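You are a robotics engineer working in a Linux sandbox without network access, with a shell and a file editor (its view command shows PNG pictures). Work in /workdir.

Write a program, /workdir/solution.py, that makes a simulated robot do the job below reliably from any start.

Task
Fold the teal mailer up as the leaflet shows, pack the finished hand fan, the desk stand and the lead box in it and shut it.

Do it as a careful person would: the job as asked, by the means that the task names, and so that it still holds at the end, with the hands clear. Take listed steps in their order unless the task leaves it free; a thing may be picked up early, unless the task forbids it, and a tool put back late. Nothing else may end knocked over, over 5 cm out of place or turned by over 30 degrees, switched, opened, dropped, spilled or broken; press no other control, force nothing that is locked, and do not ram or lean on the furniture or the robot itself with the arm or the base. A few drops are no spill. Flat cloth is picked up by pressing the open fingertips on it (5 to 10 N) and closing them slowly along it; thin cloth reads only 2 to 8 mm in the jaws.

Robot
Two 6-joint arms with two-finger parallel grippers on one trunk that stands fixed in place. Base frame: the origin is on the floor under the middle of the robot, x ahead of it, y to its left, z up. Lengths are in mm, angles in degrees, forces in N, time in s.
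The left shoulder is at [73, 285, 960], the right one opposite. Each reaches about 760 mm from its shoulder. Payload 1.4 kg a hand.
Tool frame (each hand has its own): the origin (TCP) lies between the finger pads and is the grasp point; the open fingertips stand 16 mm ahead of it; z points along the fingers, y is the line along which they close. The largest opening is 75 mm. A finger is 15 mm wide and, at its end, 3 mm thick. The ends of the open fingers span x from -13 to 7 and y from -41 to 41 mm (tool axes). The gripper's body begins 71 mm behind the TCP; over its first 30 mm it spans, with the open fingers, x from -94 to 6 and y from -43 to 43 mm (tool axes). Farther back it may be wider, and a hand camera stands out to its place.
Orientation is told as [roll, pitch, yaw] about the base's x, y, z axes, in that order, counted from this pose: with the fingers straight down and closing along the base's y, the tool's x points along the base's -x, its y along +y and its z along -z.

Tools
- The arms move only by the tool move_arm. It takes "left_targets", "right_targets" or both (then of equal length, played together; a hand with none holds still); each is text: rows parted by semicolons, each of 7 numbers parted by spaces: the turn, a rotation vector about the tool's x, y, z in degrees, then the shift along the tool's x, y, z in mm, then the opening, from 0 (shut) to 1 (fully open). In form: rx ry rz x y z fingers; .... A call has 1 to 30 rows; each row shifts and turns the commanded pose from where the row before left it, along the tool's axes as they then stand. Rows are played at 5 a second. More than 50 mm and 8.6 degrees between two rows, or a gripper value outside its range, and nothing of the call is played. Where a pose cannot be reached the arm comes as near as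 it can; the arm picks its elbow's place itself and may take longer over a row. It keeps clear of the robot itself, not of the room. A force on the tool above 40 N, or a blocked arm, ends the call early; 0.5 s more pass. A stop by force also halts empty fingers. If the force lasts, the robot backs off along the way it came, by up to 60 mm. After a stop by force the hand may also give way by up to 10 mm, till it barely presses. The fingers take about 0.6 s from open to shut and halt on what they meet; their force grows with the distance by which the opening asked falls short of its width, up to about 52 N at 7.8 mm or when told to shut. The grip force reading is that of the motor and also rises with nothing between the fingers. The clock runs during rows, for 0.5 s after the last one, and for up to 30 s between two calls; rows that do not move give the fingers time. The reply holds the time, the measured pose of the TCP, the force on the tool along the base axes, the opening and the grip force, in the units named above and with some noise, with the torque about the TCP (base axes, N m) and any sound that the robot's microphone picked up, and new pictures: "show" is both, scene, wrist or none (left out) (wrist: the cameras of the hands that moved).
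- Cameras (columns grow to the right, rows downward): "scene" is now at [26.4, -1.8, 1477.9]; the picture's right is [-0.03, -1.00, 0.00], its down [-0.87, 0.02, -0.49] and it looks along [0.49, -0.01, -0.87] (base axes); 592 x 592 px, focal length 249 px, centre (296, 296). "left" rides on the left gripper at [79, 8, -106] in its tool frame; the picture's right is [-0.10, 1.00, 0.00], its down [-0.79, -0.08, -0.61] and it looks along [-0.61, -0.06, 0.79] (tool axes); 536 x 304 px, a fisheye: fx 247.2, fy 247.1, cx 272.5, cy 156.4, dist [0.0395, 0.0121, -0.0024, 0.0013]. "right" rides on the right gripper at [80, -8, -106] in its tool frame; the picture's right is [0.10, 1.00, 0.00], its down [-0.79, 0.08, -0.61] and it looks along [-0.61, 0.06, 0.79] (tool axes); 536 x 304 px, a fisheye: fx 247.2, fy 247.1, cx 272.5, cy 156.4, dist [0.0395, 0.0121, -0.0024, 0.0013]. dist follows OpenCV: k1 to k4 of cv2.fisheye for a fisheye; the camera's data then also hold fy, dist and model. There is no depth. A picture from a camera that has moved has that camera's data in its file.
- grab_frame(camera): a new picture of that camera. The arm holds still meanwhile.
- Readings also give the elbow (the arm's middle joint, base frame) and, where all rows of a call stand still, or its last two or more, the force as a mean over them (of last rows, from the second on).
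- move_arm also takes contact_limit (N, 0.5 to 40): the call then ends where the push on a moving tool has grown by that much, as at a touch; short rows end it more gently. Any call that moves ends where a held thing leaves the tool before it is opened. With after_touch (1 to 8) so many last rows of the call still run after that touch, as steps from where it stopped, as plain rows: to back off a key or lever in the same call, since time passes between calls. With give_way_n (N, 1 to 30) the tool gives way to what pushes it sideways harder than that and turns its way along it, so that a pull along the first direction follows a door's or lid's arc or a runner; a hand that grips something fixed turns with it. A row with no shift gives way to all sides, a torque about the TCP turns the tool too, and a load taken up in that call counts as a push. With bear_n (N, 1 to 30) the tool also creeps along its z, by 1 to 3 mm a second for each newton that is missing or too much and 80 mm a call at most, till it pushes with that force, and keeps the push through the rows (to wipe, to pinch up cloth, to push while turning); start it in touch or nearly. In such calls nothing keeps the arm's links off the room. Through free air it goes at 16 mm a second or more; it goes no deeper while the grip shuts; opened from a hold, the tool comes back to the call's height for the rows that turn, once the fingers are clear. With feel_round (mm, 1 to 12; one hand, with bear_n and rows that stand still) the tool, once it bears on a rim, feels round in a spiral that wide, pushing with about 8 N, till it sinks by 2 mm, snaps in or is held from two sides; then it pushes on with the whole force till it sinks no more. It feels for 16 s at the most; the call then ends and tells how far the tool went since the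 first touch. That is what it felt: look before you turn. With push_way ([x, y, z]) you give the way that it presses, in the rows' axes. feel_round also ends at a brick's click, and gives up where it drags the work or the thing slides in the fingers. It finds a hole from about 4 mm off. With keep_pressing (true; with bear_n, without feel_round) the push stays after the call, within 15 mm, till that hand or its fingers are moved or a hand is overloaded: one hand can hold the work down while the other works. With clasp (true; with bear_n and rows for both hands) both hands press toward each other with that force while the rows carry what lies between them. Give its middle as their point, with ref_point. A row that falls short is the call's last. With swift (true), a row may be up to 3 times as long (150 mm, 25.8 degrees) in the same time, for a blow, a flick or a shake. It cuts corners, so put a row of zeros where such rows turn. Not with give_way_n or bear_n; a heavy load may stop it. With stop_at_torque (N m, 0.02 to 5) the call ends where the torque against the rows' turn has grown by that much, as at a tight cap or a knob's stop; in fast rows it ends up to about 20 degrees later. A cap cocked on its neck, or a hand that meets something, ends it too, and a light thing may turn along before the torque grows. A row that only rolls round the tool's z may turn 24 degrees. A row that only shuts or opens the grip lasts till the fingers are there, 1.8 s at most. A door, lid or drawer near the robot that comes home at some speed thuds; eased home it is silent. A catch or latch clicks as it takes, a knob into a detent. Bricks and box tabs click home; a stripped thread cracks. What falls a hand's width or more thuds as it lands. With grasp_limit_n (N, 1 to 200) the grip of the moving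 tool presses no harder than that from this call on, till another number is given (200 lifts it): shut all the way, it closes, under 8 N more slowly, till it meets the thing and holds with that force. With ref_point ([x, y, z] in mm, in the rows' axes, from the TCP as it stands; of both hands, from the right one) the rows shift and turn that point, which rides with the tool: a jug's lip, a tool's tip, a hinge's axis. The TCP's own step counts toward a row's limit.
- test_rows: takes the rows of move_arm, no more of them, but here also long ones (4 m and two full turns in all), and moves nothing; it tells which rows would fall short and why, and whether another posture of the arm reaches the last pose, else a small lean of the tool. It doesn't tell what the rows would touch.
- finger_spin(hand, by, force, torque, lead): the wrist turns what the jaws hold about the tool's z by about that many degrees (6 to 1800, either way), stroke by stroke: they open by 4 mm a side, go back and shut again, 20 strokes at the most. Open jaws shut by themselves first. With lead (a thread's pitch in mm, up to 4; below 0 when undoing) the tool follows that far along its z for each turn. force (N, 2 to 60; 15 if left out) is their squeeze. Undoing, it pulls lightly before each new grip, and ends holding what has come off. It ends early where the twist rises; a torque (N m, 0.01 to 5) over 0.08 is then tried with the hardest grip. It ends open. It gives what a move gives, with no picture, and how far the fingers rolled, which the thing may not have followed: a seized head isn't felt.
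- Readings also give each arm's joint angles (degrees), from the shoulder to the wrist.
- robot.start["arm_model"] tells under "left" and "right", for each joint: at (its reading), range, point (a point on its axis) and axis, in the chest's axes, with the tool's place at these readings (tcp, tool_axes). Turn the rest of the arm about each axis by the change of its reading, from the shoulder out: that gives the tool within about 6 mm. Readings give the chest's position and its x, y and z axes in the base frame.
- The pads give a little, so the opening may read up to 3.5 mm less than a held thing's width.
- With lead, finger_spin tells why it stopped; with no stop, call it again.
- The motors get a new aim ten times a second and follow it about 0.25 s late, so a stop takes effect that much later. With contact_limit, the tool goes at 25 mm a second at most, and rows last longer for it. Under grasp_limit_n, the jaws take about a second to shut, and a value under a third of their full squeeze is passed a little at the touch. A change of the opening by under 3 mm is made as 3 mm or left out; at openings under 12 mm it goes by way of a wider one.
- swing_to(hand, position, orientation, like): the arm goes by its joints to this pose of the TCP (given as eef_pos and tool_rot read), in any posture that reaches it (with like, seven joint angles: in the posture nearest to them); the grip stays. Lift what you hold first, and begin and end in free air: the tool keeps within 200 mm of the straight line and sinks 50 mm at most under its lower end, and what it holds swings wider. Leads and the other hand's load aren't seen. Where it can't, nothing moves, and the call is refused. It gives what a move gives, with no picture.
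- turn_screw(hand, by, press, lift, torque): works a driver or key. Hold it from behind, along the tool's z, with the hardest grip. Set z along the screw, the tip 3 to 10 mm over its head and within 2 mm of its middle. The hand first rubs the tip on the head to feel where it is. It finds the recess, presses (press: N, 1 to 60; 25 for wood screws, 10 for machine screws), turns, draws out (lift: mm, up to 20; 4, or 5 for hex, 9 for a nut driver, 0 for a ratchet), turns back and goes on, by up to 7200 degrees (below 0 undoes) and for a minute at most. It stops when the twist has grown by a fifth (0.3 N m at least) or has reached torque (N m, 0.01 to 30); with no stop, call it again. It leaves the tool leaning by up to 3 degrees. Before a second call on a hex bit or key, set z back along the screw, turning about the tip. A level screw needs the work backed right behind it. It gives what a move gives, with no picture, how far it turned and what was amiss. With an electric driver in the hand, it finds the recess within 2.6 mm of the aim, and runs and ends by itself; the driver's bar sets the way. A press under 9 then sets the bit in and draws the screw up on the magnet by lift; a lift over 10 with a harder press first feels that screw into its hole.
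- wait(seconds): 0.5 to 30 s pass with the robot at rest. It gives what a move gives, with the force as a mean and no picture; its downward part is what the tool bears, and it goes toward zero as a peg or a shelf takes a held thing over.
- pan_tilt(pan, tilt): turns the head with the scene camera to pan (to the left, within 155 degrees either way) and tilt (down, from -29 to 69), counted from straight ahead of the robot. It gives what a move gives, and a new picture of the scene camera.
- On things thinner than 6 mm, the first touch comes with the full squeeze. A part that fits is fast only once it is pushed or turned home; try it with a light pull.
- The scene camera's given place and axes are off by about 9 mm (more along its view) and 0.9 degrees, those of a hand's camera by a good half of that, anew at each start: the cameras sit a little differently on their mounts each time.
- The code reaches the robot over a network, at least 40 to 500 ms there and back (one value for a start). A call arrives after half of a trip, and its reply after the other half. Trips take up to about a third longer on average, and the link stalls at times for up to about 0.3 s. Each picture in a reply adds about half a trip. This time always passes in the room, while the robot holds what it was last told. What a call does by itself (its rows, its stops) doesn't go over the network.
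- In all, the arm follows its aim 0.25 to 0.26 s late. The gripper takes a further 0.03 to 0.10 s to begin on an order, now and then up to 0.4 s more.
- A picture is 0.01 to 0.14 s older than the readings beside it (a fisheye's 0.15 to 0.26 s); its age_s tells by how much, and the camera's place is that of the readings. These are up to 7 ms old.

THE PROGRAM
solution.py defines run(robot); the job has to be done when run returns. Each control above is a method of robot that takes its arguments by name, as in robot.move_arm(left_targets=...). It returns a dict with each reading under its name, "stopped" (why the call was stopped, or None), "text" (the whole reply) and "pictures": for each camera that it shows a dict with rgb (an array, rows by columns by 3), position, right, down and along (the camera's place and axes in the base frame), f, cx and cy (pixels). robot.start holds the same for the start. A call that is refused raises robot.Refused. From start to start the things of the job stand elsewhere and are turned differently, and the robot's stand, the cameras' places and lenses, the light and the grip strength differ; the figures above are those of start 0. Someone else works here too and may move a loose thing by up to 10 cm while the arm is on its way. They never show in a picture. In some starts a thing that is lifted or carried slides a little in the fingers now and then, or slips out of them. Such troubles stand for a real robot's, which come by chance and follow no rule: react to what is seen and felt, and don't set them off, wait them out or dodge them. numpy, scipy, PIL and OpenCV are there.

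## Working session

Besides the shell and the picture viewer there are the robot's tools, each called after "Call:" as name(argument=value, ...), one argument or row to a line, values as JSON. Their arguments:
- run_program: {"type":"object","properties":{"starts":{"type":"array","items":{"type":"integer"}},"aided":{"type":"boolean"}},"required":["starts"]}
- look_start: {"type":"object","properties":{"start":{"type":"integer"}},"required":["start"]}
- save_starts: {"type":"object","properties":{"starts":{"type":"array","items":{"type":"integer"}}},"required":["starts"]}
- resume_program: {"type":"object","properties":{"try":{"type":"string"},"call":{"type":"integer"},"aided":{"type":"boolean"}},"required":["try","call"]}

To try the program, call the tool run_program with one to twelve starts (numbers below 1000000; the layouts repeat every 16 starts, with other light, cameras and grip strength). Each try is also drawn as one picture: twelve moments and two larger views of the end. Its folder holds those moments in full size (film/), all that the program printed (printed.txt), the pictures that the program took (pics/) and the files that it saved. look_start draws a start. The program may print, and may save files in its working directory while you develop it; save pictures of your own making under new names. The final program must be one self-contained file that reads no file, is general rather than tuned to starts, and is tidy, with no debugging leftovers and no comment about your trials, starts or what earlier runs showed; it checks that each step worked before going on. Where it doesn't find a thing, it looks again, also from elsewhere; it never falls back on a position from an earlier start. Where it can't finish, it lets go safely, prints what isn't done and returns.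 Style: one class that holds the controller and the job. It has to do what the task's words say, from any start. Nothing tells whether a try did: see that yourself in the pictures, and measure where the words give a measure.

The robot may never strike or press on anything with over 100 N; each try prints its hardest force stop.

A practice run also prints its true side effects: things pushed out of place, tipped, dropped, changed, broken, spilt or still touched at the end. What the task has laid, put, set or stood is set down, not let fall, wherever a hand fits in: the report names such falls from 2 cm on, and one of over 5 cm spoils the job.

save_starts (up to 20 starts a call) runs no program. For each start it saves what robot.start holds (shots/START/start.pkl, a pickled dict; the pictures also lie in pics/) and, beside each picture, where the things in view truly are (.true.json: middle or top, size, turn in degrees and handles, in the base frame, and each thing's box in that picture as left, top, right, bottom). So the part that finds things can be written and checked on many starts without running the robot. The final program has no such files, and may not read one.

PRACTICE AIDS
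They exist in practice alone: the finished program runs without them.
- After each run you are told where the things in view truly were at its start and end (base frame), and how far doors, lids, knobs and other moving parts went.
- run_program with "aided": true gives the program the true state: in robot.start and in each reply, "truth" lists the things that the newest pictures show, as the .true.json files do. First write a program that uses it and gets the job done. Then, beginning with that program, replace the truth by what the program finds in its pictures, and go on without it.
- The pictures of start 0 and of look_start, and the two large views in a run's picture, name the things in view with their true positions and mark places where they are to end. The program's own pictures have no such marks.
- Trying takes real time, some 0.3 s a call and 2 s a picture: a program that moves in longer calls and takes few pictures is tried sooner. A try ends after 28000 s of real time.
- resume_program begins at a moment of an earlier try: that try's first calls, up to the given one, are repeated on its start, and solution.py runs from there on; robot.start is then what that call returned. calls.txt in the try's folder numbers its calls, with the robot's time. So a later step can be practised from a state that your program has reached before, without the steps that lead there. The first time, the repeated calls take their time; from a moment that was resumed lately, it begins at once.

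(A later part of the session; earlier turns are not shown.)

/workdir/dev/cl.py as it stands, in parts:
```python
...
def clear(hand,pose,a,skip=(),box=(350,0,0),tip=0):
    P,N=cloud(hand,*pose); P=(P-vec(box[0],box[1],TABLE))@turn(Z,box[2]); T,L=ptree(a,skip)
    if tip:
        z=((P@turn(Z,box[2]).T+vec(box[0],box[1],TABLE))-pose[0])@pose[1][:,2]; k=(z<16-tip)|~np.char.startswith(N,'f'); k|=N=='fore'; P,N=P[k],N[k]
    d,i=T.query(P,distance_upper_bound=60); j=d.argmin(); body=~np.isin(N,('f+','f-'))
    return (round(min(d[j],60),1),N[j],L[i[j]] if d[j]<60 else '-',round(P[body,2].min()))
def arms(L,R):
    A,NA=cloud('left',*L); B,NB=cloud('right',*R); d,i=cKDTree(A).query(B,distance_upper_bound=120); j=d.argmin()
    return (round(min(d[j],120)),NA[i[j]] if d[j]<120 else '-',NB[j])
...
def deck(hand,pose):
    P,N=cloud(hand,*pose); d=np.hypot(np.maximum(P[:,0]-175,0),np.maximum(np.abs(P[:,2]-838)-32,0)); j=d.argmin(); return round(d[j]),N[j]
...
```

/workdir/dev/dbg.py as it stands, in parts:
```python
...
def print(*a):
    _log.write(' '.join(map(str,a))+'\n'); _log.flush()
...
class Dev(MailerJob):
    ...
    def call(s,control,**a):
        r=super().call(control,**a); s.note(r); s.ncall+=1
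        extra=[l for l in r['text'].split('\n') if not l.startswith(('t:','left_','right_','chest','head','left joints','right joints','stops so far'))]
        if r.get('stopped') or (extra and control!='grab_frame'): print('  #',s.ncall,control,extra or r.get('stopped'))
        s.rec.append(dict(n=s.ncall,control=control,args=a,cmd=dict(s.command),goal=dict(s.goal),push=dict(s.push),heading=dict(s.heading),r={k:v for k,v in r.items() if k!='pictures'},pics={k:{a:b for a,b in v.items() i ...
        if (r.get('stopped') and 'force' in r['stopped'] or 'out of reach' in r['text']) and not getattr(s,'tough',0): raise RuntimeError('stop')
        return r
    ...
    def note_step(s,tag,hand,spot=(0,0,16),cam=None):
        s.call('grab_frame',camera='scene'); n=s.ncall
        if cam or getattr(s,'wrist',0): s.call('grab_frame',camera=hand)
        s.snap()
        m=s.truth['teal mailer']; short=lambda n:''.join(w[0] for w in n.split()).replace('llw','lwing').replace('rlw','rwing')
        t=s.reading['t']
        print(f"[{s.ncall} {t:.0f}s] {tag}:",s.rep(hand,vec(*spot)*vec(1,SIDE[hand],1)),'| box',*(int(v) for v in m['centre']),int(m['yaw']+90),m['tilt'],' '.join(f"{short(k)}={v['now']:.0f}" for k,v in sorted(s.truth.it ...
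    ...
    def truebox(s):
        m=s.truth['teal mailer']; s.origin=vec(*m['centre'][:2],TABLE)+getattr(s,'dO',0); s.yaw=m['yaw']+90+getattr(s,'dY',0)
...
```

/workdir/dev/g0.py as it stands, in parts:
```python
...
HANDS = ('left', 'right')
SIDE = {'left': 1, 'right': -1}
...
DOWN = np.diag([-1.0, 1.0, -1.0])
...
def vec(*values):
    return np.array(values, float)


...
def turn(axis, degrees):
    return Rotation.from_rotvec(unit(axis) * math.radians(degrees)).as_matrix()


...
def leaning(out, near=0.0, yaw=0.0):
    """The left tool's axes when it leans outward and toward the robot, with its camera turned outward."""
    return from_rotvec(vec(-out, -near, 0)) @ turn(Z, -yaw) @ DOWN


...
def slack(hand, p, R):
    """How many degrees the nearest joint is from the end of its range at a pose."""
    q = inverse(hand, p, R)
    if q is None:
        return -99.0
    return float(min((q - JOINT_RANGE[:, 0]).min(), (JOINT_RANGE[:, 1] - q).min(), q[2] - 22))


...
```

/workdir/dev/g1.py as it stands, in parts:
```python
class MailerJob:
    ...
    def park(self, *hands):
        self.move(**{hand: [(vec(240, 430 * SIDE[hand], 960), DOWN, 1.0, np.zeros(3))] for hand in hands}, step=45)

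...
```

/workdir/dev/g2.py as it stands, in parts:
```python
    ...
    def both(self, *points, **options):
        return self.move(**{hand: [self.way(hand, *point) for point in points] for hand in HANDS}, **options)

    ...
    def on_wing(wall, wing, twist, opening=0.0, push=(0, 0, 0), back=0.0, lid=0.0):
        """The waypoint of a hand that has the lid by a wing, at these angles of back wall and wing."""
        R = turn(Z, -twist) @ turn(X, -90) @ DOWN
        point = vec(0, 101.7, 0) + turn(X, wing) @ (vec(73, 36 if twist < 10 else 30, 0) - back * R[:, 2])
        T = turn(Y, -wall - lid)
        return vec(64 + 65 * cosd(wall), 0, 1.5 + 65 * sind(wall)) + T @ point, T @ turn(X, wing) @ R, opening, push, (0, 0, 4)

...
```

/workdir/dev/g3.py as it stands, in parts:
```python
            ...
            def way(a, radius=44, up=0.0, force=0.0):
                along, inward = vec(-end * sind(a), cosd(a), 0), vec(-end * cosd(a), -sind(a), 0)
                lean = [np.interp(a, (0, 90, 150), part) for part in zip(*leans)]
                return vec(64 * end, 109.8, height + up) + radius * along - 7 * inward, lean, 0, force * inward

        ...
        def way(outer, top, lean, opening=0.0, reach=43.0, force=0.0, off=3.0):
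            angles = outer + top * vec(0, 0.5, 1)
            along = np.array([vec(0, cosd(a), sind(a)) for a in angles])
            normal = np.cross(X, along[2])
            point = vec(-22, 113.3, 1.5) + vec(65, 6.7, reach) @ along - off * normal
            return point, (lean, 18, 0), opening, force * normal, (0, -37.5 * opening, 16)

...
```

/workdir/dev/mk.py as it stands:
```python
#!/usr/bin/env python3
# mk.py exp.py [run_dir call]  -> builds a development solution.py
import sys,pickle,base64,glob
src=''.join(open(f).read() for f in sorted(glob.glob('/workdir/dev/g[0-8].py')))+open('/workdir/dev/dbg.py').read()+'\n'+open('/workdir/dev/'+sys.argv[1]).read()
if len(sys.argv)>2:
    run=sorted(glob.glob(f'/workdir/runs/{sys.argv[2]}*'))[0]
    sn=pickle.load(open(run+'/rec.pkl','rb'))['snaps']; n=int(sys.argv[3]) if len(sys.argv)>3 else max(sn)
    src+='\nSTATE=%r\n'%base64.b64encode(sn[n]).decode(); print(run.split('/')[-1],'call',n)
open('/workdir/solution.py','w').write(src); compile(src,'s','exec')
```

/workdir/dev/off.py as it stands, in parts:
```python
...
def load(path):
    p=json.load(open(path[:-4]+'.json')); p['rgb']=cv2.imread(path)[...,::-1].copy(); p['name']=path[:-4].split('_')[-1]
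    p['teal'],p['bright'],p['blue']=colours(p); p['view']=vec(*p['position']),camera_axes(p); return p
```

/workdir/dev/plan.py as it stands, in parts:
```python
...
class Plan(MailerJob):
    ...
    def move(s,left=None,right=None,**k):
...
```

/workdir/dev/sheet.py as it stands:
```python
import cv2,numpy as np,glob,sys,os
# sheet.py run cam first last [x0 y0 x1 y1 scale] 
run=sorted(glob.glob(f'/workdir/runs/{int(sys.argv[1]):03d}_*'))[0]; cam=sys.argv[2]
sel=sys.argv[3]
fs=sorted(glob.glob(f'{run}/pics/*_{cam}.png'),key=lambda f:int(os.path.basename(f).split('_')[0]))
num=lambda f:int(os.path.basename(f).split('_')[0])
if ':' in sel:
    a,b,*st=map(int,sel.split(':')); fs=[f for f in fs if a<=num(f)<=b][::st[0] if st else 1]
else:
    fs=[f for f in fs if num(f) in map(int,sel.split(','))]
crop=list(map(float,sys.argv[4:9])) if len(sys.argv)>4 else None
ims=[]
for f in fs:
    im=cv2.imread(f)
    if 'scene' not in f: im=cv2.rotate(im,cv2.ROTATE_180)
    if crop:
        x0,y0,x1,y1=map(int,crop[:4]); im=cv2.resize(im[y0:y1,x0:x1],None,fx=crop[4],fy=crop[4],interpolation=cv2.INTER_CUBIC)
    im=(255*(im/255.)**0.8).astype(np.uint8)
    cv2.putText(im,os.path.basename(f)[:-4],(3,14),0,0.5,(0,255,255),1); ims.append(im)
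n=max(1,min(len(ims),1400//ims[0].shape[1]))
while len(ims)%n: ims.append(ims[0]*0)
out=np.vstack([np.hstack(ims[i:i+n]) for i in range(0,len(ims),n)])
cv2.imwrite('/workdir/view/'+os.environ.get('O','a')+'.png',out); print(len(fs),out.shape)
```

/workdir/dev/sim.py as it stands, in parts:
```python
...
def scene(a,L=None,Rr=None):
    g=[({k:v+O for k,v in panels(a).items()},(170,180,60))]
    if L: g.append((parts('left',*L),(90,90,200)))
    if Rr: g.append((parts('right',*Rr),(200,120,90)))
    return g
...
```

```bash
cd /workdir
cat dev/plan.py dev/cl.py; sed -n 1,200p dev/sim.py
```

```text
exec(open('/workdir/dev/cl.py').read())
class Plan(MailerJob):
    "checks the waypoints of the stages offline"
    def __init__(s,box=(350,0,0)):
        s.origin,s.yaw,s.box=vec(box[0],box[1],TABLE),box[2],box
        s.goal={h:(vec(240,430*SIDE[h],960),DOWN) for h in HANDS}; s.opening={h:1 for h in HANDS}; s.a={}; s.skip=('base',); s.worst={}; s.verbose=0; s.poses=[]; s.held=None
        s.angle=s.a
    def call(s,*a,**k): return {'stopped':None}
    def settle(s,*a,**k): pass
    def mark(s,t): pass
    def locate(s): pass
    def pinch(s,h,p): s.go(h,p); return True
    def debug(s,*a): print(*a)
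    def pose(s,h): return s.goal[h]
    def move(s,left=None,right=None,**k):
        W={h:w for h,w in (('left',left),('right',right)) if w}
        for i in range(max(map(len,W.values()))):
            old=dict(s.goal)
            for h,w in W.items():
                p=(*w[min(i,len(w)-1)],None,None,None,None)[:4]
                s.goal[h]=tuple(o if n is None else n for o,n in zip(s.goal[h],p)); s.opening[h]=s.opening[h] if p[2] is None else p[2]
            n=int(max(np.linalg.norm(s.goal[h][0]-old[h][0]) for h in W)/40)+1
            for t in np.linspace(0,1,n+1)[1:]:
                P={h:(old[h][0]+t*(s.goal[h][0]-old[h][0]),old[h][1]@from_rotvec(t*to_rotvec(old[h][1].T@s.goal[h][1])),s.opening[h]) for h in HANDS}
                s.check(P,W)
            s.poses.append((dict(s.a),P))
        return {'stopped':None}
    def check(s,P,W):
        def up(k,v):
            if k not in s.worst or v[0]<s.worst[k][0]: s.worst[k]=v
        up('arms',arms(P['left'],P['right']))
        for h in W:
            p,R,g=P[h]; w=p-166.3*R[:,2]-44*R[:,0]; at=tuple(int(v) for v in s.to_box(p+16*R[:,2]))
            up('slack',(round(slack(h,p,R)),h[0],at)); up('deck',(*deck(h,P[h]),h[0]))
            c=clear(h,P[h],s.a,s.skip,s.box); up('box',(*c[:3],h[0],at)); up('low',(c[3],h[0]))
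    def note_step(s,tag,hand=None,spot=None,cam=None):
        if s.worst: print(f'{tag:12s}',str(s.worst).replace('np.float64','').replace('np.str_','').replace("'",'').replace('(','').replace(')',''))
        s.worst={}
        if hasattr(s,'hook'): s.hook(tag)
exec(open('/workdir/dev/sim.py').read())
import functools
M=np.diag([1.,-1,1])
def G(hand,out=0,near=0,yaw=0):
    R=from_rotvec(vec(-out,-near,0))@turn(Z,-yaw)@DOWN
    return R if hand=='left' else M@R@M
@functools.lru_cache(None)
def hsurf(hand,g):
    P={k:surface(v,4 if k[0]=='f' else 7) for k,v in handparts(hand,g).items()}
    return np.vstack(list(P.values())),np.concatenate([[k]*len(v) for k,v in P.items()])
LK={'m5':(3,surface(cyl((399,0,1284+33),(399,0,1284+98),30),10)),'l4':(3,surface(np.vstack([cyl((325,-33,1284),(325,33,1284),32),boxv((360,375),(-25,25),(1284,1284+70))]),10)),
 'fore':(2,surface(np.vstack([boxv((130,),(-33,33),(1248,1320)),boxv((300,),(-27,27),(1258,1312))]),14))}
def cloud(hand,p,R,g):
    P,N=hsurf(hand,round(g,1)); P=[P@R.T+p]; N=[N]; q=inverse(hand,p,R)
    if q is not None:
        F=frames(hand,q)
        for k,(i,v) in LK.items(): P.append(v@F[i][1].T+F[i][0]); N.append([k]*len(v))
    return np.vstack(P),np.concatenate(N)
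@functools.lru_cache(64)
def _ptree(items,skip):
    P={k:surface(v,4) for k,v in panels(dict(items)).items() if k not in skip}
    return cKDTree(np.vstack(list(P.values()))),np.concatenate([[k]*len(v) for k,v in P.items()])
def ptree(a,skip=()): return _ptree(tuple(sorted(a.items())),tuple(skip))
def HP(hand,pt,o,g=0,spot=(0,0,16),box=(350,0,0)):
    "pt and spot are given for the left hand and mirrored for the right"
    m=vec(1,SIDE[hand],1); A=turn(Z,box[2]); R=A@G(hand,*o)
    return vec(box[0],box[1],TABLE)+A@(vec(*pt)*m)-R@(vec(*spot)*m),R,g
def clear(hand,pose,a,skip=(),box=(350,0,0),tip=0):
    P,N=cloud(hand,*pose); P=(P-vec(box[0],box[1],TABLE))@turn(Z,box[2]); T,L=ptree(a,skip)
    if tip:
        z=((P@turn(Z,box[2]).T+vec(box[0],box[1],TABLE))-pose[0])@pose[1][:,2]; k=(z<16-tip)|~np.char.startswith(N,'f'); k|=N=='fore'; P,N=P[k],N[k]
    d,i=T.query(P,distance_upper_bound=60); j=d.argmin(); body=~np.isin(N,('f+','f-'))
    return (round(min(d[j],60),1),N[j],L[i[j]] if d[j]<60 else '-',round(P[body,2].min()))
def arms(L,R):
    A,NA=cloud('left',*L); B,NB=cloud('right',*R); d,i=cKDTree(A).query(B,distance_upper_bound=120); j=d.argmin()
    return (round(min(d[j],120)),NA[i[j]] if d[j]<120 else '-',NB[j])
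BOXES=[(x,y,w) for x in (310,400) for y in (-40,50) for w in (-8,8)]
def sl(hand,pt,o,g=0,spot=(0,0,16),boxes=BOXES):
    out=[]
    for b in boxes:
        p,R,_=HP(hand,pt,o,g,spot,b); w=p-166.3*R[:,2]-44*R[:,0]
        out.append(slack(hand,p,R))
    return round(min(out))
def deck(hand,pose):
    P,N=cloud(hand,*pose); d=np.hypot(np.maximum(P[:,0]-175,0),np.maximum(np.abs(P[:,2]-838)-32,0)); j=d.argmin(); return round(d[j]),N[j]
def optimize(score,lo,hi,n=250,seed=0,x0=None):
    "score(x) -> dict of margins; maximises the least"
    rng=np.random.default_rng(seed); lo,hi=vec(*lo),vec(*hi); f=lambda d:min(d.values())+0.03*np.mean(np.minimum(list(d.values()),50))
    best=(-1e9,)
    for i in range(n):
        x=vec(*x0) if i==0 and x0 is not None else lo+(hi-lo)*rng.random(len(lo)) if i<n//6 else np.clip(best[1]+(hi-lo)*rng.normal(size=len(lo))*0.25*(1.1-i/n)*(rng.random(len(lo))<0.5),lo,hi)
        d=score(np.round(x))
        if f(d)>best[0]: best=(f(d),np.round(x),d)
    print(best[1],{k:round(float(v)) for k,v in best[2].items()}); return best[1]
import sys,glob,json,pickle
exec(''.join(open(f).read() for f in sorted(glob.glob('/workdir/dev/g[0-8].py'))))
from scipy.spatial import ConvexHull,cKDTree
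np.set_printoptions(precision=1,suppress=True,linewidth=200)
def boxv(x,y,z): return np.array([[a,b,c] for a in x for b in y for c in z],float)
def cyl(a,b,r,n=12):
    a=vec(*a);b=vec(*b);d=unit(b-a);u=unit(np.cross(d,[.3,.5,.8]));v=np.cross(d,u)
    return np.array([e+r*(u*np.cos(t)+v*np.sin(t)) for e in(a,b) for t in np.arange(n)*2*np.pi/n])
def frames(hand,q):
    s=SIDE[hand]
    pts=np.array([[60,0,960],[80,0,960],[80,0,1224],[325,0,1284],[399,0,1284],[399,0,1284]],float)+300*s*Y
    axes=np.array([-s*Z,Y,Y,Y,s*Z,-s*X]);T=from_rotvec(axes*(q-vec(0,0,90,0,90,0))[:,None]);R=np.eye(3);p=np.zeros(3);out=[]
    for i in range(6):
        p,R=R@(pts[i]-T[i]@pts[i])+p,R@T[i]; out.append((p+R@(300*s*Y),R))
    return out
def handparts(hand,g):
    o=37.5*g; P={}
    for sg,n in ((1,'f+'),(-1,'f-')):
        a=np.array([[7,0,16],[-7,0,16],[7,3,16],[-7,3,16],[8,0,-18],[8,12,-18],[-35,0,-22],[-35,11,-22],[10,0,-52],[10,24,-52],[-50,0,-52],[-50,24,-52]],float)
        b=np.array([[-35,0,-22],[-35,11,-22],[-58,0,-38],[-58,22,-38],[-95,0,-50],[-95,34,-50],[-95,0,-66],[-95,34,-66],[10,0,-52],[10,24,-52],[10,0,-62],[10,24,-62]],float)
        for v,m in ((a,n),(b,n+'root')): P[m]=(v+[0,o,0])*[1,sg,1]
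    P['plate']=boxv((-94,6),(-43,43),(-85,-62)); P['block']=boxv((-94,-70),(-15,15),(-106,-85))
    P['motor']=cyl((-44,0,-85),(-44,0,-195),29)
    y=8*SIDE[hand]; P['rod']=boxv((-20,85),(y-5,y+5),(-125,-115))
    P['cam']=(boxv((-14,14),(-14,14),(-22,2))@turn(Y,-37.5).T)+[79,y,-106]
    return P
def parts(hand,p,R,g):
    P={k:v@R.T+p for k,v in handparts(hand,g).items()}
    q=inverse(hand,p,R)
    if q is None: return P
    F=frames(hand,q); tr=lambda v,i:v@F[i][1].T+F[i][0]
    P['m5']=tr(cyl((399,0,1284+33),(399,0,1284+88),30),3)
    P['l4']=tr(np.vstack([cyl((325,-33,1284),(325,33,1284),32),boxv((360,375),(-25,25),(1284,1284+70))]),3)
    P['fore']=tr(np.vstack([boxv((130,),(-33,33),(1248,1320)),boxv((300,),(-27,27),(1258,1312))]),2)
    P['elbow']=tr(np.vstack([cyl((80,-45,1224),(80,45,1224),42),boxv((100,140),(-40,40),(1250,1325))]),2)
    P['upper']=tr(boxv((50,110),(-33,33),(990,1200)),1)
    return P
def surface(v,d=5):
    H=ConvexHull(v);out=[]
    for t in v[H.simplices]:
        n=int(max(np.linalg.norm(t-np.roll(t,1,0),axis=1))/d)+1
        i,j=np.meshgrid(np.arange(n+1),np.arange(n+1));m=i+j<=n
        out.append(t[0]+np.outer(i[m]/n,t[1]-t[0])+np.outer(j[m]/n,t[2]-t[0]))
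    P=np.vstack(out); return P[np.unique(np.round(P/(d*.7)).astype(int),axis=0,return_index=True)[1]]
def gjk(A,B):
    "distance between convex vertex sets (0 when they overlap)"
    from scipy.optimize import nnls
    D=(A[:,None]-B[None]).reshape(-1,3); w,_=nnls(np.vstack([D.T,np.full(len(D),1e4)]),np.r_[0,0,0,1e4]); return np.linalg.norm(w@D)
def gap(P,Q,skip=()):
    best=(1e9,'','')
    c=[(np.linalg.norm(a.mean(0)-b.mean(0))-np.linalg.norm(a-a.mean(0),axis=1).max()-np.linalg.norm(b-b.mean(0),axis=1).max(),k,l) for k,a in P.items() for l,b in Q.items() if k not in skip and l not in skip and (k,l) not in skip]
    for lb,k,l in sorted(c):
        if lb>best[0]: break
        best=min(best,(round(float(gjk(P[k],Q[l])),1),k,l))
    return best
WING=[(133,101.7),(137.5,116),(147,131),(165,147.5),(185,158),(228,158),(249,101.7)]
def panels(a):
    "a: dict of hinge angles (fw bw lid tf, l/r + fe be ow wt iw lw) -> convex slabs in the box frame"
    out={}
    def hinge(T,pt,ax,name):
        R=turn(ax,a.get(name,0)); pt=vec(*pt,1.5); return (T[0]+T[1]@(pt-R@pt),T[1]@R)
    def put(n,T,poly): out[n]=np.array([[x,y,z] for z in(0,3) for x,y in poly],float)@T[1].T+T[0]
    I=(np.zeros(3),np.eye(3)); rc=lambda x0,x1,w:[(x0,-w),(x1,-w),(x1,w),(x0,w)]
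    put('base',I,rc(-64,64,113.3)); fw=hinge(I,(-64,0),Y,'fw');put('fw',fw,rc(-128.3,-64,109.8))
    bw=hinge(I,(64,0),-Y,'bw');put('bw',bw,rc(64,129,109.8)); lid=hinge(bw,(129,0),-Y,'lid');put('lid',lid,rc(129,253.7,101.7))
    put('tf',hinge(lid,(253.7,0),-Y,'tf'),[(253.7,-98),(297,-98),(308,-93),(312,-83),(312,83),(308,93),(297,98),(253.7,98)])
    for s,n in((1,'l'),(-1,'r')):
        m=lambda P,sx=1:[(x*sx,y*s) for x,y in P]; ear=[(67,109.8),(125.8,109.8),(125.8,144),(112,170),(70,170),(67,167)]
        put(n+'fe',hinge(fw,(0,s*109.8),s*X,n+'fe'),m(ear,-1)); put(n+'be',hinge(bw,(0,s*109.8),s*X,n+'be'),m(ear))
        ow=hinge(I,(0,s*113.3),s*X,n+'ow');put(n+'ow',ow,m([(-65.5,113.3),(65.5,113.3),(65.5,178.3),(-65.5,178.3)]))
        wt=hinge(ow,(0,s*178.3),s*X,n+'wt');put(n+'wt',wt,m([(-61.5,178.3),(61.5,178.3),(61.5,185),(-61.5,185)]))
        put(n+'iw',hinge(wt,(0,s*185),s*X,n+'iw'),m([(-61.5,185),(61.5,185),(59,249),(-59,249)]))
        put(n+'lw',hinge(lid,(0,s*101.7),s*X,n+'lw'),m(WING))
    return out
def draw(groups,eye,target,size=440,scale=0.9):
    d=unit(vec(*target)-vec(*eye)); r=unit(np.cross(d,Z if abs(d[2])<.99 else X)); dn=np.cross(d,r); A=np.column_stack([r,dn,d])
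    im=np.full((size,size,3),235,np.uint8); zb=np.full((size,size),1e9); yy,xx=np.mgrid[:size,:size]
    for P,col in groups:
        for k,v in P.items():
            c=(v-vec(*target))@A*scale+[size/2,size/2,0]; H=ConvexHull(c); m=np.zeros((size,size),np.uint8)
            o=ConvexHull(c[:,:2]).vertices; cv2.fillPoly(m,[np.round(c[o,:2]).astype(np.int32)],1); idx=np.nonzero(m)
            E=H.equations[H.equations[:,2]<-1e-3]
            if not len(idx[0]) or not len(E): continue
            zz=-(E[:,0,None]*idx[1]+E[:,1,None]*idx[0]+E[:,3,None])/E[:,2,None]; f=zz.argmax(0); z=np.minimum(zz.max(0),c[:,2].max()); ok=z<zb[idx]
            sh=0.6+0.4*(E[:,:3]@unit([-.4,-.7,-.6])); zb[idx[0][ok],idx[1][ok]]=z[ok]; im[idx[0][ok],idx[1][ok]]=np.clip(sh[f[ok],None]*np.array(col),0,255)
    return im
O=vec(360,0,TABLE)
def tp(pt,R,g,spot=(0,0,16)): return (O+vec(*pt)-R@vec(*spot),R,g)
def scene(a,L=None,Rr=None):
    g=[({k:v+O for k,v in panels(a).items()},(170,180,60))]
    if L: g.append((parts('left',*L),(90,90,200)))
    if Rr: g.append((parts('right',*Rr),(200,120,90)))
    return g
def sheet(scenes,views=((-1,-.35,.6),),fn='a',size=340,scale=0.7,tgt=(20,0,70)):
    ims=[]
    for g in scenes:
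        for v in views: ims.append(draw(g,O+vec(*tgt)+vec(*v)*1000,O+vec(*tgt),size,scale))
    n=min(len(ims),1380//size)
    while len(ims)%n: ims.append(ims[0]*0)
    cv2.imwrite(f'/workdir/view/{fn}.png',np.vstack([np.hstack(ims[i:i+n]) for i in range(0,len(ims),n)]))
def loadpic(path):
    d=json.load(open(path+'.json')); d={k:(np.array(v) if isinstance(v,list) else v) for k,v in d.items()}
    d['rgb']=cv2.imread(path+'.png')[...,::-1].copy(); return d
def rpose(r,h): return vec(*r[h+'_eef_pos']),Rotation.from_euler('xyz',r[h+'_tool_rot'],degrees=True).as_matrix()@DOWN,r[h+'_opening']/75
```

```bash
cd /workdir; cat > dev/t.py <<'EOF'
exec(open('/workdir/dev/plan.py').read())
def on_flap(lid,flap,twist,flip,opening=0.,back=0.):
    R=turn(Z,-twist)@turn(X,-90)@DOWN@turn(Z,180*flip)
    T=turn(Y,-89-lid); F=turn(Y,-flap)
    point=vec(124.7,0,0)+F@(vec(36,78,0)-back*R[:,2])
    return vec(65,0,66.5)+T@point,T@F@R,opening,(0,0,0),(0,0,4)
S=dict(fw=90,bw=89,low=90,lwt=90,liw=90,row=90,rwt=90,riw=90,lfe=90,lbe=90,rfe=90,rbe=90)
for x in (380,440):
  s=Plan((x,0,0))
  for flip in (0,1):
    for tw in (20,35,50):
      print(x,flip,tw,[round(slack('right',*s.way('right',*on_flap(l,f,tw,flip))[:2])) for l,f in ((15,0),(0,0),(0,30),(-10,60),(-20,90),(-30,120),(-35,140),(-35,160))],[deck('right',s.way('right',*on_flap(l,f,tw,flip))[:3])[0] for l,f in ((-35,140),(-35,160))])
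  for w in (60,80,90,100):
    P={h:s.way(h,*s.on_wing(89,w,21))[:3] for h in HANDS}
    print(' wing',w,round(slack('left',*P['left'][:2])),arms(P['left'],P['right']),deck('left',P['left']),clear('left',P['left'],dict(S,llw=w,tf=82),('llw',),s.box))
EOF
python3 dev/t.py
```

```text
380 0 20 [25, 21, 27, 30, 27, -2, -18, -33] [103, 126]
380 0 35 [41, 36, 45, 38, 28, -6, -26, -41] [69, 101]
380 0 50 [52, 26, 53, 41, 28, -7, -29, -45] [47, 87]
380 1 20 [8, 8, 12, 17, 22, 12, -3, -20] [173, 196]
380 1 35 [13, 14, 15, 19, 23, 4, -13, -32] [141, 162]
380 1 50 [12, 13, 14, 17, 22, -2, -22, -41] [101, 129]
 wing 60 22 (120, '-', np.str_('f+')) (107, np.str_('cam')) (np.float64(11.2), np.str_('f-root'), np.str_('tf'), 88)
 wing 80 26 (120, '-', np.str_('f+')) (87, np.str_('cam')) (np.float64(0.7), np.str_('f-root'), np.str_('tf'), 88)
 wing 90 31 (83, np.str_('m5'), np.str_('m5')) (85, np.str_('cam')) (np.float64(0.5), np.str_('f-'), np.str_('tf'), 89)
 wing 100 37 (6, np.str_('m5'), np.str_('m5')) (85, np.str_('cam')) (np.float64(0.4), np.str_('f+root'), np.str_('tf'), 89)
440 0 20 [23, 20, 25, 28, 29, 9, -7, -21] [163, 185]
440 0 35 [40, 27, 43, 43, 36, 4, -14, -29] [129, 161]
440 0 50 [47, 13, 50, 45, 37, 3, -18, -34] [106, 144]
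440 1 20 [11, 11, 14, 18, 23, 22, 8, -8] [232, 230]
440 1 35 [15, 15, 17, 20, 24, 15, -2, -20] [200, 209]
440 1 50 [14, 15, 16, 19, 23, 9, -11, -29] [161, 186]
 wing 60 36 (120, '-', np.str_('f+')) (147, np.str_('l4')) (np.float64(11.2), np.str_('f-root'), np.str_('tf'), 88)
 wing 80 37 (120, '-', np.str_('f+')) (139, np.str_('l4')) (np.float64(0.7), np.str_('f-root'), np.str_('tf'), 88)
 wing 90 41 (94, np.str_('m5'), np.str_('m5')) (142, np.str_('l4')) (np.float64(0.5), np.str_('f-'), np.str_('tf'), 89)
 wing 100 43 (21, np.str_('m5'), np.str_('m5')) (145, np.str_('cam')) (np.float64(0.4), np.str_('f+root'), np.str_('tf'), 89)
```

```bash
cd /workdir; python3 - <<'EOF'
import json,glob
for t in json.load(open('shots/0/pics/'+[f for f in __import__('os').listdir('shots/0/pics') if 'scene.true' in f][0])):
    pass
EOF
ls shots/0 shots/0/pics; python3 - <<'EOF'
import json,glob
d=json.load(open(glob.glob('/workdir/shots/0/pics/*scene.true.json')[0]))
for t in (d if isinstance(d,list) else d.get('things',d)):
    if 'mailer' not in t['name'] or 'inside' in t['name']: print(t)
import pickle
L=pickle.load(open('/workdir/dev/layouts.pkl','rb')); print(type(L)); 
for k in L: print(k,L[k] if len(str(L[k]))<400 else str(L[k])[:400])
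EOF
```

```text
shots/0:
pics
start.pkl

shots/0/pics:
000_left.json
000_left.png
000_left.true.json
000_right.json
000_right.png
000_right.true.json
000_scene.json
000_scene.png
000_scene.true.json
{'name': 'finished hand fan', 'centre': [641.0, 224.0, 762.0], 'size': [175.0, 70.0, 44.0], 'yaw': 95.0, 'tilt': 0, 'foot_top_z': [740.0, 784.0]}
{'name': 'teal mailer inside', 'top': [406.0, -107.0, 743.0], 'size': [182.0, 101.0], 'yaw': -88.0}
{'name': 'desk stand', 'centre': [478.0, -407.0, 753.0], 'size': [68.0, 38.0, 26.0], 'yaw': -51.0, 'tilt': 0, 'foot_top_z': [740.0, 766.0], 'box': [399, 272, 420, 291]}
{'name': 'lead box', 'centre': [575.0, -397.0, 751.0], 'size': [75.0, 36.0, 22.0], 'yaw': 175.0, 'tilt': 0, 'foot_top_z': [740.0, 762.0], 'box': [394, 248, 409, 269]}
{'name': 'folded orange t-shirt', 'centre': [510.0, -624.0, 769.0], 'size': [286.0, 372.0, 20.0], 'yaw': -89.0, 'tilt': 0, 'foot_top_z': [760.0, 779.0], 'box': [422, 231, 529, 317]}
{'name': 'folded orange t-shirt', 'centre': [516.0, -632.0, 749.0], 'size': [286.0, 372.0, 20.0], 'yaw': -91.0, 'tilt': 0, 'foot_top_z': [736.0, 762.0], 'box': [423, 247, 527, 321]}
<class 'dict'>
0 {'o': array([ 402., -107.]), 'yaw': 2.0, 'items': {'finished hand fan': ([641.0, 224.0, 762.0], [175.0, 70.0, 44.0], 95.0), 'desk stand': ([478.0, -407.0, 753.0], [68.0, 38.0, 26.0], -51.0), 'lead box': ([575.0, -397.0, 751.0], [75.0, 36.0, 22.0], 175.0)}}
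1 {'o': array([417.,  -3.]), 'yaw': 25.0, 'items': {'finished hand fan': ([507.0, 414.0, 762.0], [175.0, 70.0, 44.0], 165.0), 'desk stand': ([375.0, -258.0, 753.0], [68.0, 38.0, 26.0], -84.0), 'lead box': ([651.0, -118.0, 751.0], [75.0, 36.0, 22.0], 3.0)}}
2 {'o': array([329.,  -9.]), 'yaw': 21.0, 'items': {'finished hand fan': ([342.0, 334.0, 762.0], [175.0, 70.0, 44.0], -59.0), 'desk stand': ([599.0, -308.0, 753.0], [68.0, 38.0, 26.0], -109.0), 'lead box': ([393.0, -351.0, 751.0], [75.0, 36.0, 22.0], -92.0)}}
3 {'o': array([350.,  96.]), 'yaw': -28.0, 'items': {'finished hand fan': ([426.0, 397.0, 762.0], [175.0, 70.0, 44.0], -12.0), 'desk stand': ([368.0, -256.0, 753.0], [68.0, 38.0, 26.0], 163.0), 'lead box': ([623.0, -174.0, 751.0], [75.0, 36.0, 22.0], 146.0)}}
4 {'o': array([324.,  43.]), 'yaw': -4.0, 'items': {'finished hand fan': ([546.0, 307.0, 762.0], [175.0, 70.0, 44.0], 34.0), 'desk stand': ([421.0, -282.0, 753.0], [68.0, 38.0, 26.0], 1.0), 'lead box': ([651.0, -131.0, 751.0], [75.0, 36.0, 22.0], -96.0)}}
5 {'o': array([382.,  16.]), 'yaw': 6.0, 'items': {'finished hand fan': ([464.0, 368.0, 762.0], [175.0, 70.0, 44.0], 22.0), 'desk stand': ([654.0, -219.0, 753.0], [68.0, 38.0, 26.0], -115.0), 'lead box': ([561.0, -212.0, 751.0], [75.0, 36.0, 22.0], -129.0)}}
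6 {'o': array([269., -25.]), 'yaw': 0.0, 'items': {'finished hand fan': ([524.0, 239.0, 762.0], [175.0, 70.0, 44.0], -140.0), 'desk stand': ([234.0, -331.0, 753.0], [68.0, 38.0, 26.0], -5.0), 'lead box': ([334.0, -342.0, 751.0], [75.0, 36.0, 22.0], 40.0)}}
7 {'o': array([418.,  53.]), 'yaw': -19.0, 'items': {'finished hand fan': ([584.0, 278.0, 762.0], [175.0, 70.0, 44.0], 148.0), 'desk stand': ([567.0, -212.0, 753.0], [68.0, 38.0, 26.0], 3.0), 'lead box': ([363.0, -275.0, 751.0], [75.0, 36.0, 22.0], 17.0)}}
8 {'o': array([316.,  75.]), 'yaw': -14.0, 'items': {'finished hand fan': ([578.0, 304.0, 762.0], [175.0, 70.0, 44.0], -161.0), 'desk stand': ([557.0, -233.0, 753.0], [68.0, 38.0, 26.0], 45.0), 'lead box': ([379.0, -192.0, 751.0], [75.0, 36.0, 22.0], 150.0)}}
9 {'o': array([369.,  54.]), 'yaw': 23.0, 'items': {'finished hand fan': ([542.0, 347.0, 762.0], [175.0, 70.0, 44.0], 111.0), 'desk stand': ([287.0, -256.0, 753.0], [68.0, 38.0, 26.0], 124.0), 'lead box': ([595.0, -168.0, 751.0], [75.0, 36.0, 22.0], 179.0)}}
10 {'o': array([395., 107.]), 'yaw': -10.0, 'items': {'finished hand fan': ([456.0, 464.0, 762.0], [175.0, 70.0, 44.0], -155.0), 'desk stand': ([418.0, -201.0, 753.0], [68.0, 38.0, 26.0], -65.0), 'lead box': ([625.0, -131.0, 751.0], [75.0, 36.0, 22.0], 55.0)}}
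11 {'o': array([356., -35.]), 'yaw': 20.0, 'items': {'finished hand fan': ([655.0, 382.0, 762.0], [175.0, 70.0, 44.0], 68.0), 'desk stand': ([266.0, -300.0, 753.0], [68.0, 38.0, 26.0], -37.0), 'lead box': ([560.0, -206.0, 751.0], [75.0, 36.0, 22.0], 32.0)}}
12 {'o': array([390., -35.]), 'yaw': 30.0, 'items': {'finished hand fan': ([712.0, 297.0, 762.0], [175.0, 70.0, 44.0], 38.0), 'desk stand': ([319.0, -350.0, 753.0], [68.0, 38.0, 26.0], 114.0), 'lead box': ([567.0, -337.0, 751.0], [75.0, 36.0, 22.0], -130.0)}}
13 {'o': array([353., 143.]), 'yaw': 11.0, 'items': {'finished hand fan': ([528.0, 488.0, 762.0], [175.0, 70.0, 44.0], 8.0), 'desk stand': ([396.0, -185.0, 753.0], [68.0, 38.0, 26.0], -11.0), 'lead box': ([501.0, -160.0, 751.0], [75.0, 36.0, 22.0], 47.0)}}
14 {'o': array([298., -44.]), 'yaw': 28.0, 'items': {'finished hand fan': ([479.0, 287.0, 762.0], [175.0, 70.0, 44.0], 12.0), 'desk stand': ([414.0, -341.0, 753.0], [68.0, 38.0, 26.0], 155.0), 'lead box': ([528.0, -286.0, 751.0], [75.0, 36.0, 22.0], 22.0)}}
15 {'o': array([362., -72.]), 'yaw': 0.0, 'items': {'finished hand fan': ([521.0, 265.0, 762.0], [175.0, 70.0, 44.0], -39.0), 'desk stand': ([258.0, -361.0, 753.0], [68.0, 38.0, 26.0], -4.0), 'lead box': ([552.0, -306.0, 751.0], [75.0, 36.0, 22.0], 95.0)}}
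```

```bash
cd /workdir; cat > dev/e18.py <<'EOF'
def exp(s):
    s.tough=1; s.truebox()
    L=(0,18,0)
    s.both(((-22,110,26),L,0.4),((-22,110,26),L,0.4),((-22,110,95),L,0.4),((-12,110,92),L,0),((-10,110,88),L,0),step=20); s.note_step('up','right')
    s.both(((-10,110,76),L,0),step=8); s.both(((-10,110,69),L,0,(0,0,-6)),((-10,110,69),L,0,(0,0,-20)),step=4); s.note_step('pressed','right')
    s.both(((-10,110,69),L,0),((-20,130,120),L,1),step=15); s.note_step('off','right')
    def look(h,p,near,yaw=0):
        R=leaning(0,near,yaw); m=vec(1,SIDE[h],1); R=R*m*m[:,None]
        s.move(**{h:[(vec(*p),R,1.0,np.zeros(3)),()]},step=40); s.call('grab_frame',camera=h)
    look('left',(560,225,850),35); look('left',(620,225,820),30)
    look('left',(600,-20,900),75)
    look('right',(500,-400,830),0); look('right',(480,-400,790),30)
    s.park('left','right'); s.note_step('parked','left')
EOF
python3 dev/mk.py e18.py 059_start0 240
```

```text
059_start0 call 240
```

Call:
resume_program(
  try="059_start0",
  call=240,
  aided=true,
)

```text
start 0: the program ran to its end; ended at 381 s after 19 calls; force stops 0; side effects: none; picture: runs/060_start0/film.png
truly, at the start (base frame, mm): teal mailer middle [402.0, -107.0, 741.0], turned -88.0 degrees; finished hand fan middle [641.0, 224.0, 762.0], turned 95.0 degrees; teal mailer inside top [406.0, -107.0, 743.0], turned -88.0 degrees; desk stand middle [478.0, -407.0, 753.0], turned -51.0 degrees; lead box middle [575.0, -397.0, 751.0], turned 175.0 degrees; teal mailer left front ear middle [303.0, 29.0, 741.0], turned to -0.0 degrees (shut 90.0, open 0.0); teal mailer front wall middle [306.0, -109.0, 741.0], turned to 0.0 degrees (shut 90.0, open 0.0); teal mailer left outer wall middle [398.0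, 39.0, 741.0], turned to 0.0 degrees (shut 90.0, open 0.0); teal mailer left wall top middle [397.0, 75.0, 741.0], turned to 0.0 degrees (shut 90.0, open 0.0); teal mailer left inner wall middle [396.0, 110.0, 741.0], turned to 0.0 degrees (shut 90.0, open 0.0); teal mailer left back ear middle [493.0, 35.0, 741.0], turned to 0.0 degrees (shut 90.0, open 0.0); folded orange t-shirt middle [510.0, -624.0, 769.0], turned -89.0 degrees; teal mailer right front ear middle [311.0, -248.0, 741.0], turned to -0.0 degrees (shut 90.0, open 0.0); folded orange t-shirt middle [516.0, -632.0, 749.0], turned -91.0 degrees; teal mailer back wall middle [499.0, -104.0, 741.0], turned to -0.0 degrees (shut 90.0, open 0.0); teal mailer right outer wall middle [406.0, -253.0, 741.0], turned to 0.0 degrees (shut 90.0, open 0.0)
truly, at the end (base frame, mm): teal mailer middle [372.0, -74.0, 741.0], turned -66.0 degrees; finished hand fan middle [641.0, 224.0, 762.0], turned 95.0 degrees; teal mailer inside top [376.0, -72.0, 743.0], turned -66.0 degrees; desk stand middle [483.0, -408.0, 753.0], turned -48.0 degrees; lead box middle [575.0, -397.0, 751.0], turned 175.0 degrees; black charging lead middle [429.0, 513.0, 742.0]; teal mailer right wall top middle [416.0, -175.0, 806.0], turned to 93.2 degrees (shut 90.0, open 0.0); teal mailer right outer wall middle [418.0, -178.0, 774.0], turned to 89.6 degrees (shut 90.0, open 0.0); teal mailer right inner wall middle [415.0, -171.0, 774.0], turned to 86.2 degrees (shut 90.0, open 0.0); teal mailer right lid wing middle [479.0, -165.0, 870.0], turned to -1.4 degrees (shut 90.0, open 0.0); teal mailer front wall middle [313.0, -100.0, 774.0], turned to 90.0 degrees (shut 90.0, open 0.0); folded orange t-shirt middle [510.0, -624.0, 769.0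], turned -89.0 degrees; folded orange t-shirt middle [516.0, -632.0, 749.0], turned -91.0 degrees; narrow black plug middle [551.0, 488.0, 745.0], turned -90.0 degrees; teal mailer left lid wing middle [377.0, 66.0, 870.0], turned to 0.9 degrees (shut 90.0, open 0.0); wide black plug middle [552.0, 536.0, 745.0], turned -90.0 degrees
truly, parts that move: teal mailer left front ear turns from 90 (shut) to 0 (open) degrees: -0 at the start, -0 to 89.9 on the way, 89.8 at the end; teal mailer front wall turns from 90 (shut) to 0 (open) degrees: 0 at the start, 0 to 90 on the way, 90 at the end; teal mailer left outer wall turns from 90 (shut) to 0 (open) degrees: 0 at the start, 0 to 90.3 on the way, 89.6 at the end; teal mailer left wall top turns from 90 (shut) to 0 (open) degrees: 0 at the start, 0 to 82 on the way, 81.1 at the end; teal mailer left inner wall turns from 90 (shut) to 0 (open) degrees: 0 at the start, 0 to 99.1 on the way, 98.2 at the end; teal mailer left back ear turns from 90 (shut) to 0 (open) degrees: 0 at the start, 0 to 89.9 on the way, 89.8 at the end; teal mailer right front ear turns from 90 (shut) to 0 (open) degrees: -0 at the start, -0 to 172 on the way, 89.6 at the end; teal mailer back wall turns from 90 (shut) to 0 (open) degrees: -0 at the start, -0 to 89.4 on the way, 89.4 at the end
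```

```bash
cd /workdir; cat runs/060_start0/log.txt | sed -E 's/ (lbe|lfe|rbe|rfe)=[0-9]+//g'; ls runs/060_start0/pics | grep png | tail -9
```

```text
[242 357s] up: r [  -9.4 -109.1   86.1] e=[ 0.6  0.9 -1.9] r=0.5 F=[-2.3 -1.3 -0.2] o=0.0 | box 378 -32 741 2 0 liw=98 low=90 lwt=81 riw=100 row=90 rwt=80  tabl=105.7,0.6 tabr=105.9,0.8
[245 362s] pressed: r [ -15.1 -111.2   65.5] e=[-5.1 -1.2 -3.5] r=1.2 F=[-2.6 -0.3 26.1] o=0.0 | box 378 -32 741 2 0 liw=98 low=90 lwt=81 riw=86 row=90 rwt=94  tabl=105.8,0.5 tabr=107.1,-1.0
[247 365s] off: r [ -21.4 -128.9  119. ] e=[-1.4  1.1 -1. ] r=0.8 F=[-0.9  0.5 -1.4] o=75.0 | box 379 -68 741 3 0 fw=90 low=90 lwt=81 riw=86 row=90 rwt=93  tabl=105.9,0.6 tabr=105.9,-0.8
  # 252 move_arm ['the left wrist leant on something, up to 5 N']
[259 381s] parked: l [-130.3  461.7  202.6] e=[ 7.9 -1.6 -1.4] r=5.4 F=[-1.7 -0.9 -0.9] o=75.0 | box 372 -74 741 24 0 fw=90 riw=86 row=90 rwt=93  tabl=105.9,0.6 tabr=105.9,-0.8
== MARK end call 259 t 380.7
295_scene.png
298_scene.png
300_scene.png
302_left.png
304_left.png
306_left.png
308_right.png
310_right.png
312_scene.png
```

```bash
cd /workdir; python3 dev/sheet.py 60 left 302,304,306 60 0 480 304 1.6; O=b python3 dev/sheet.py 60 right 308,310 60 0 480 304 1.6; python3 - <<'EOF'
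import cv2,numpy as np
a=cv2.imread('/workdir/view/a.png'); b=cv2.imread('/workdir/view/b.png'); cv2.imwrite('/workdir/view/a.png',np.vstack([a,b]))
EOF
```

```text
3 (972, 1344, 3)
2 (486, 1344, 3)
```

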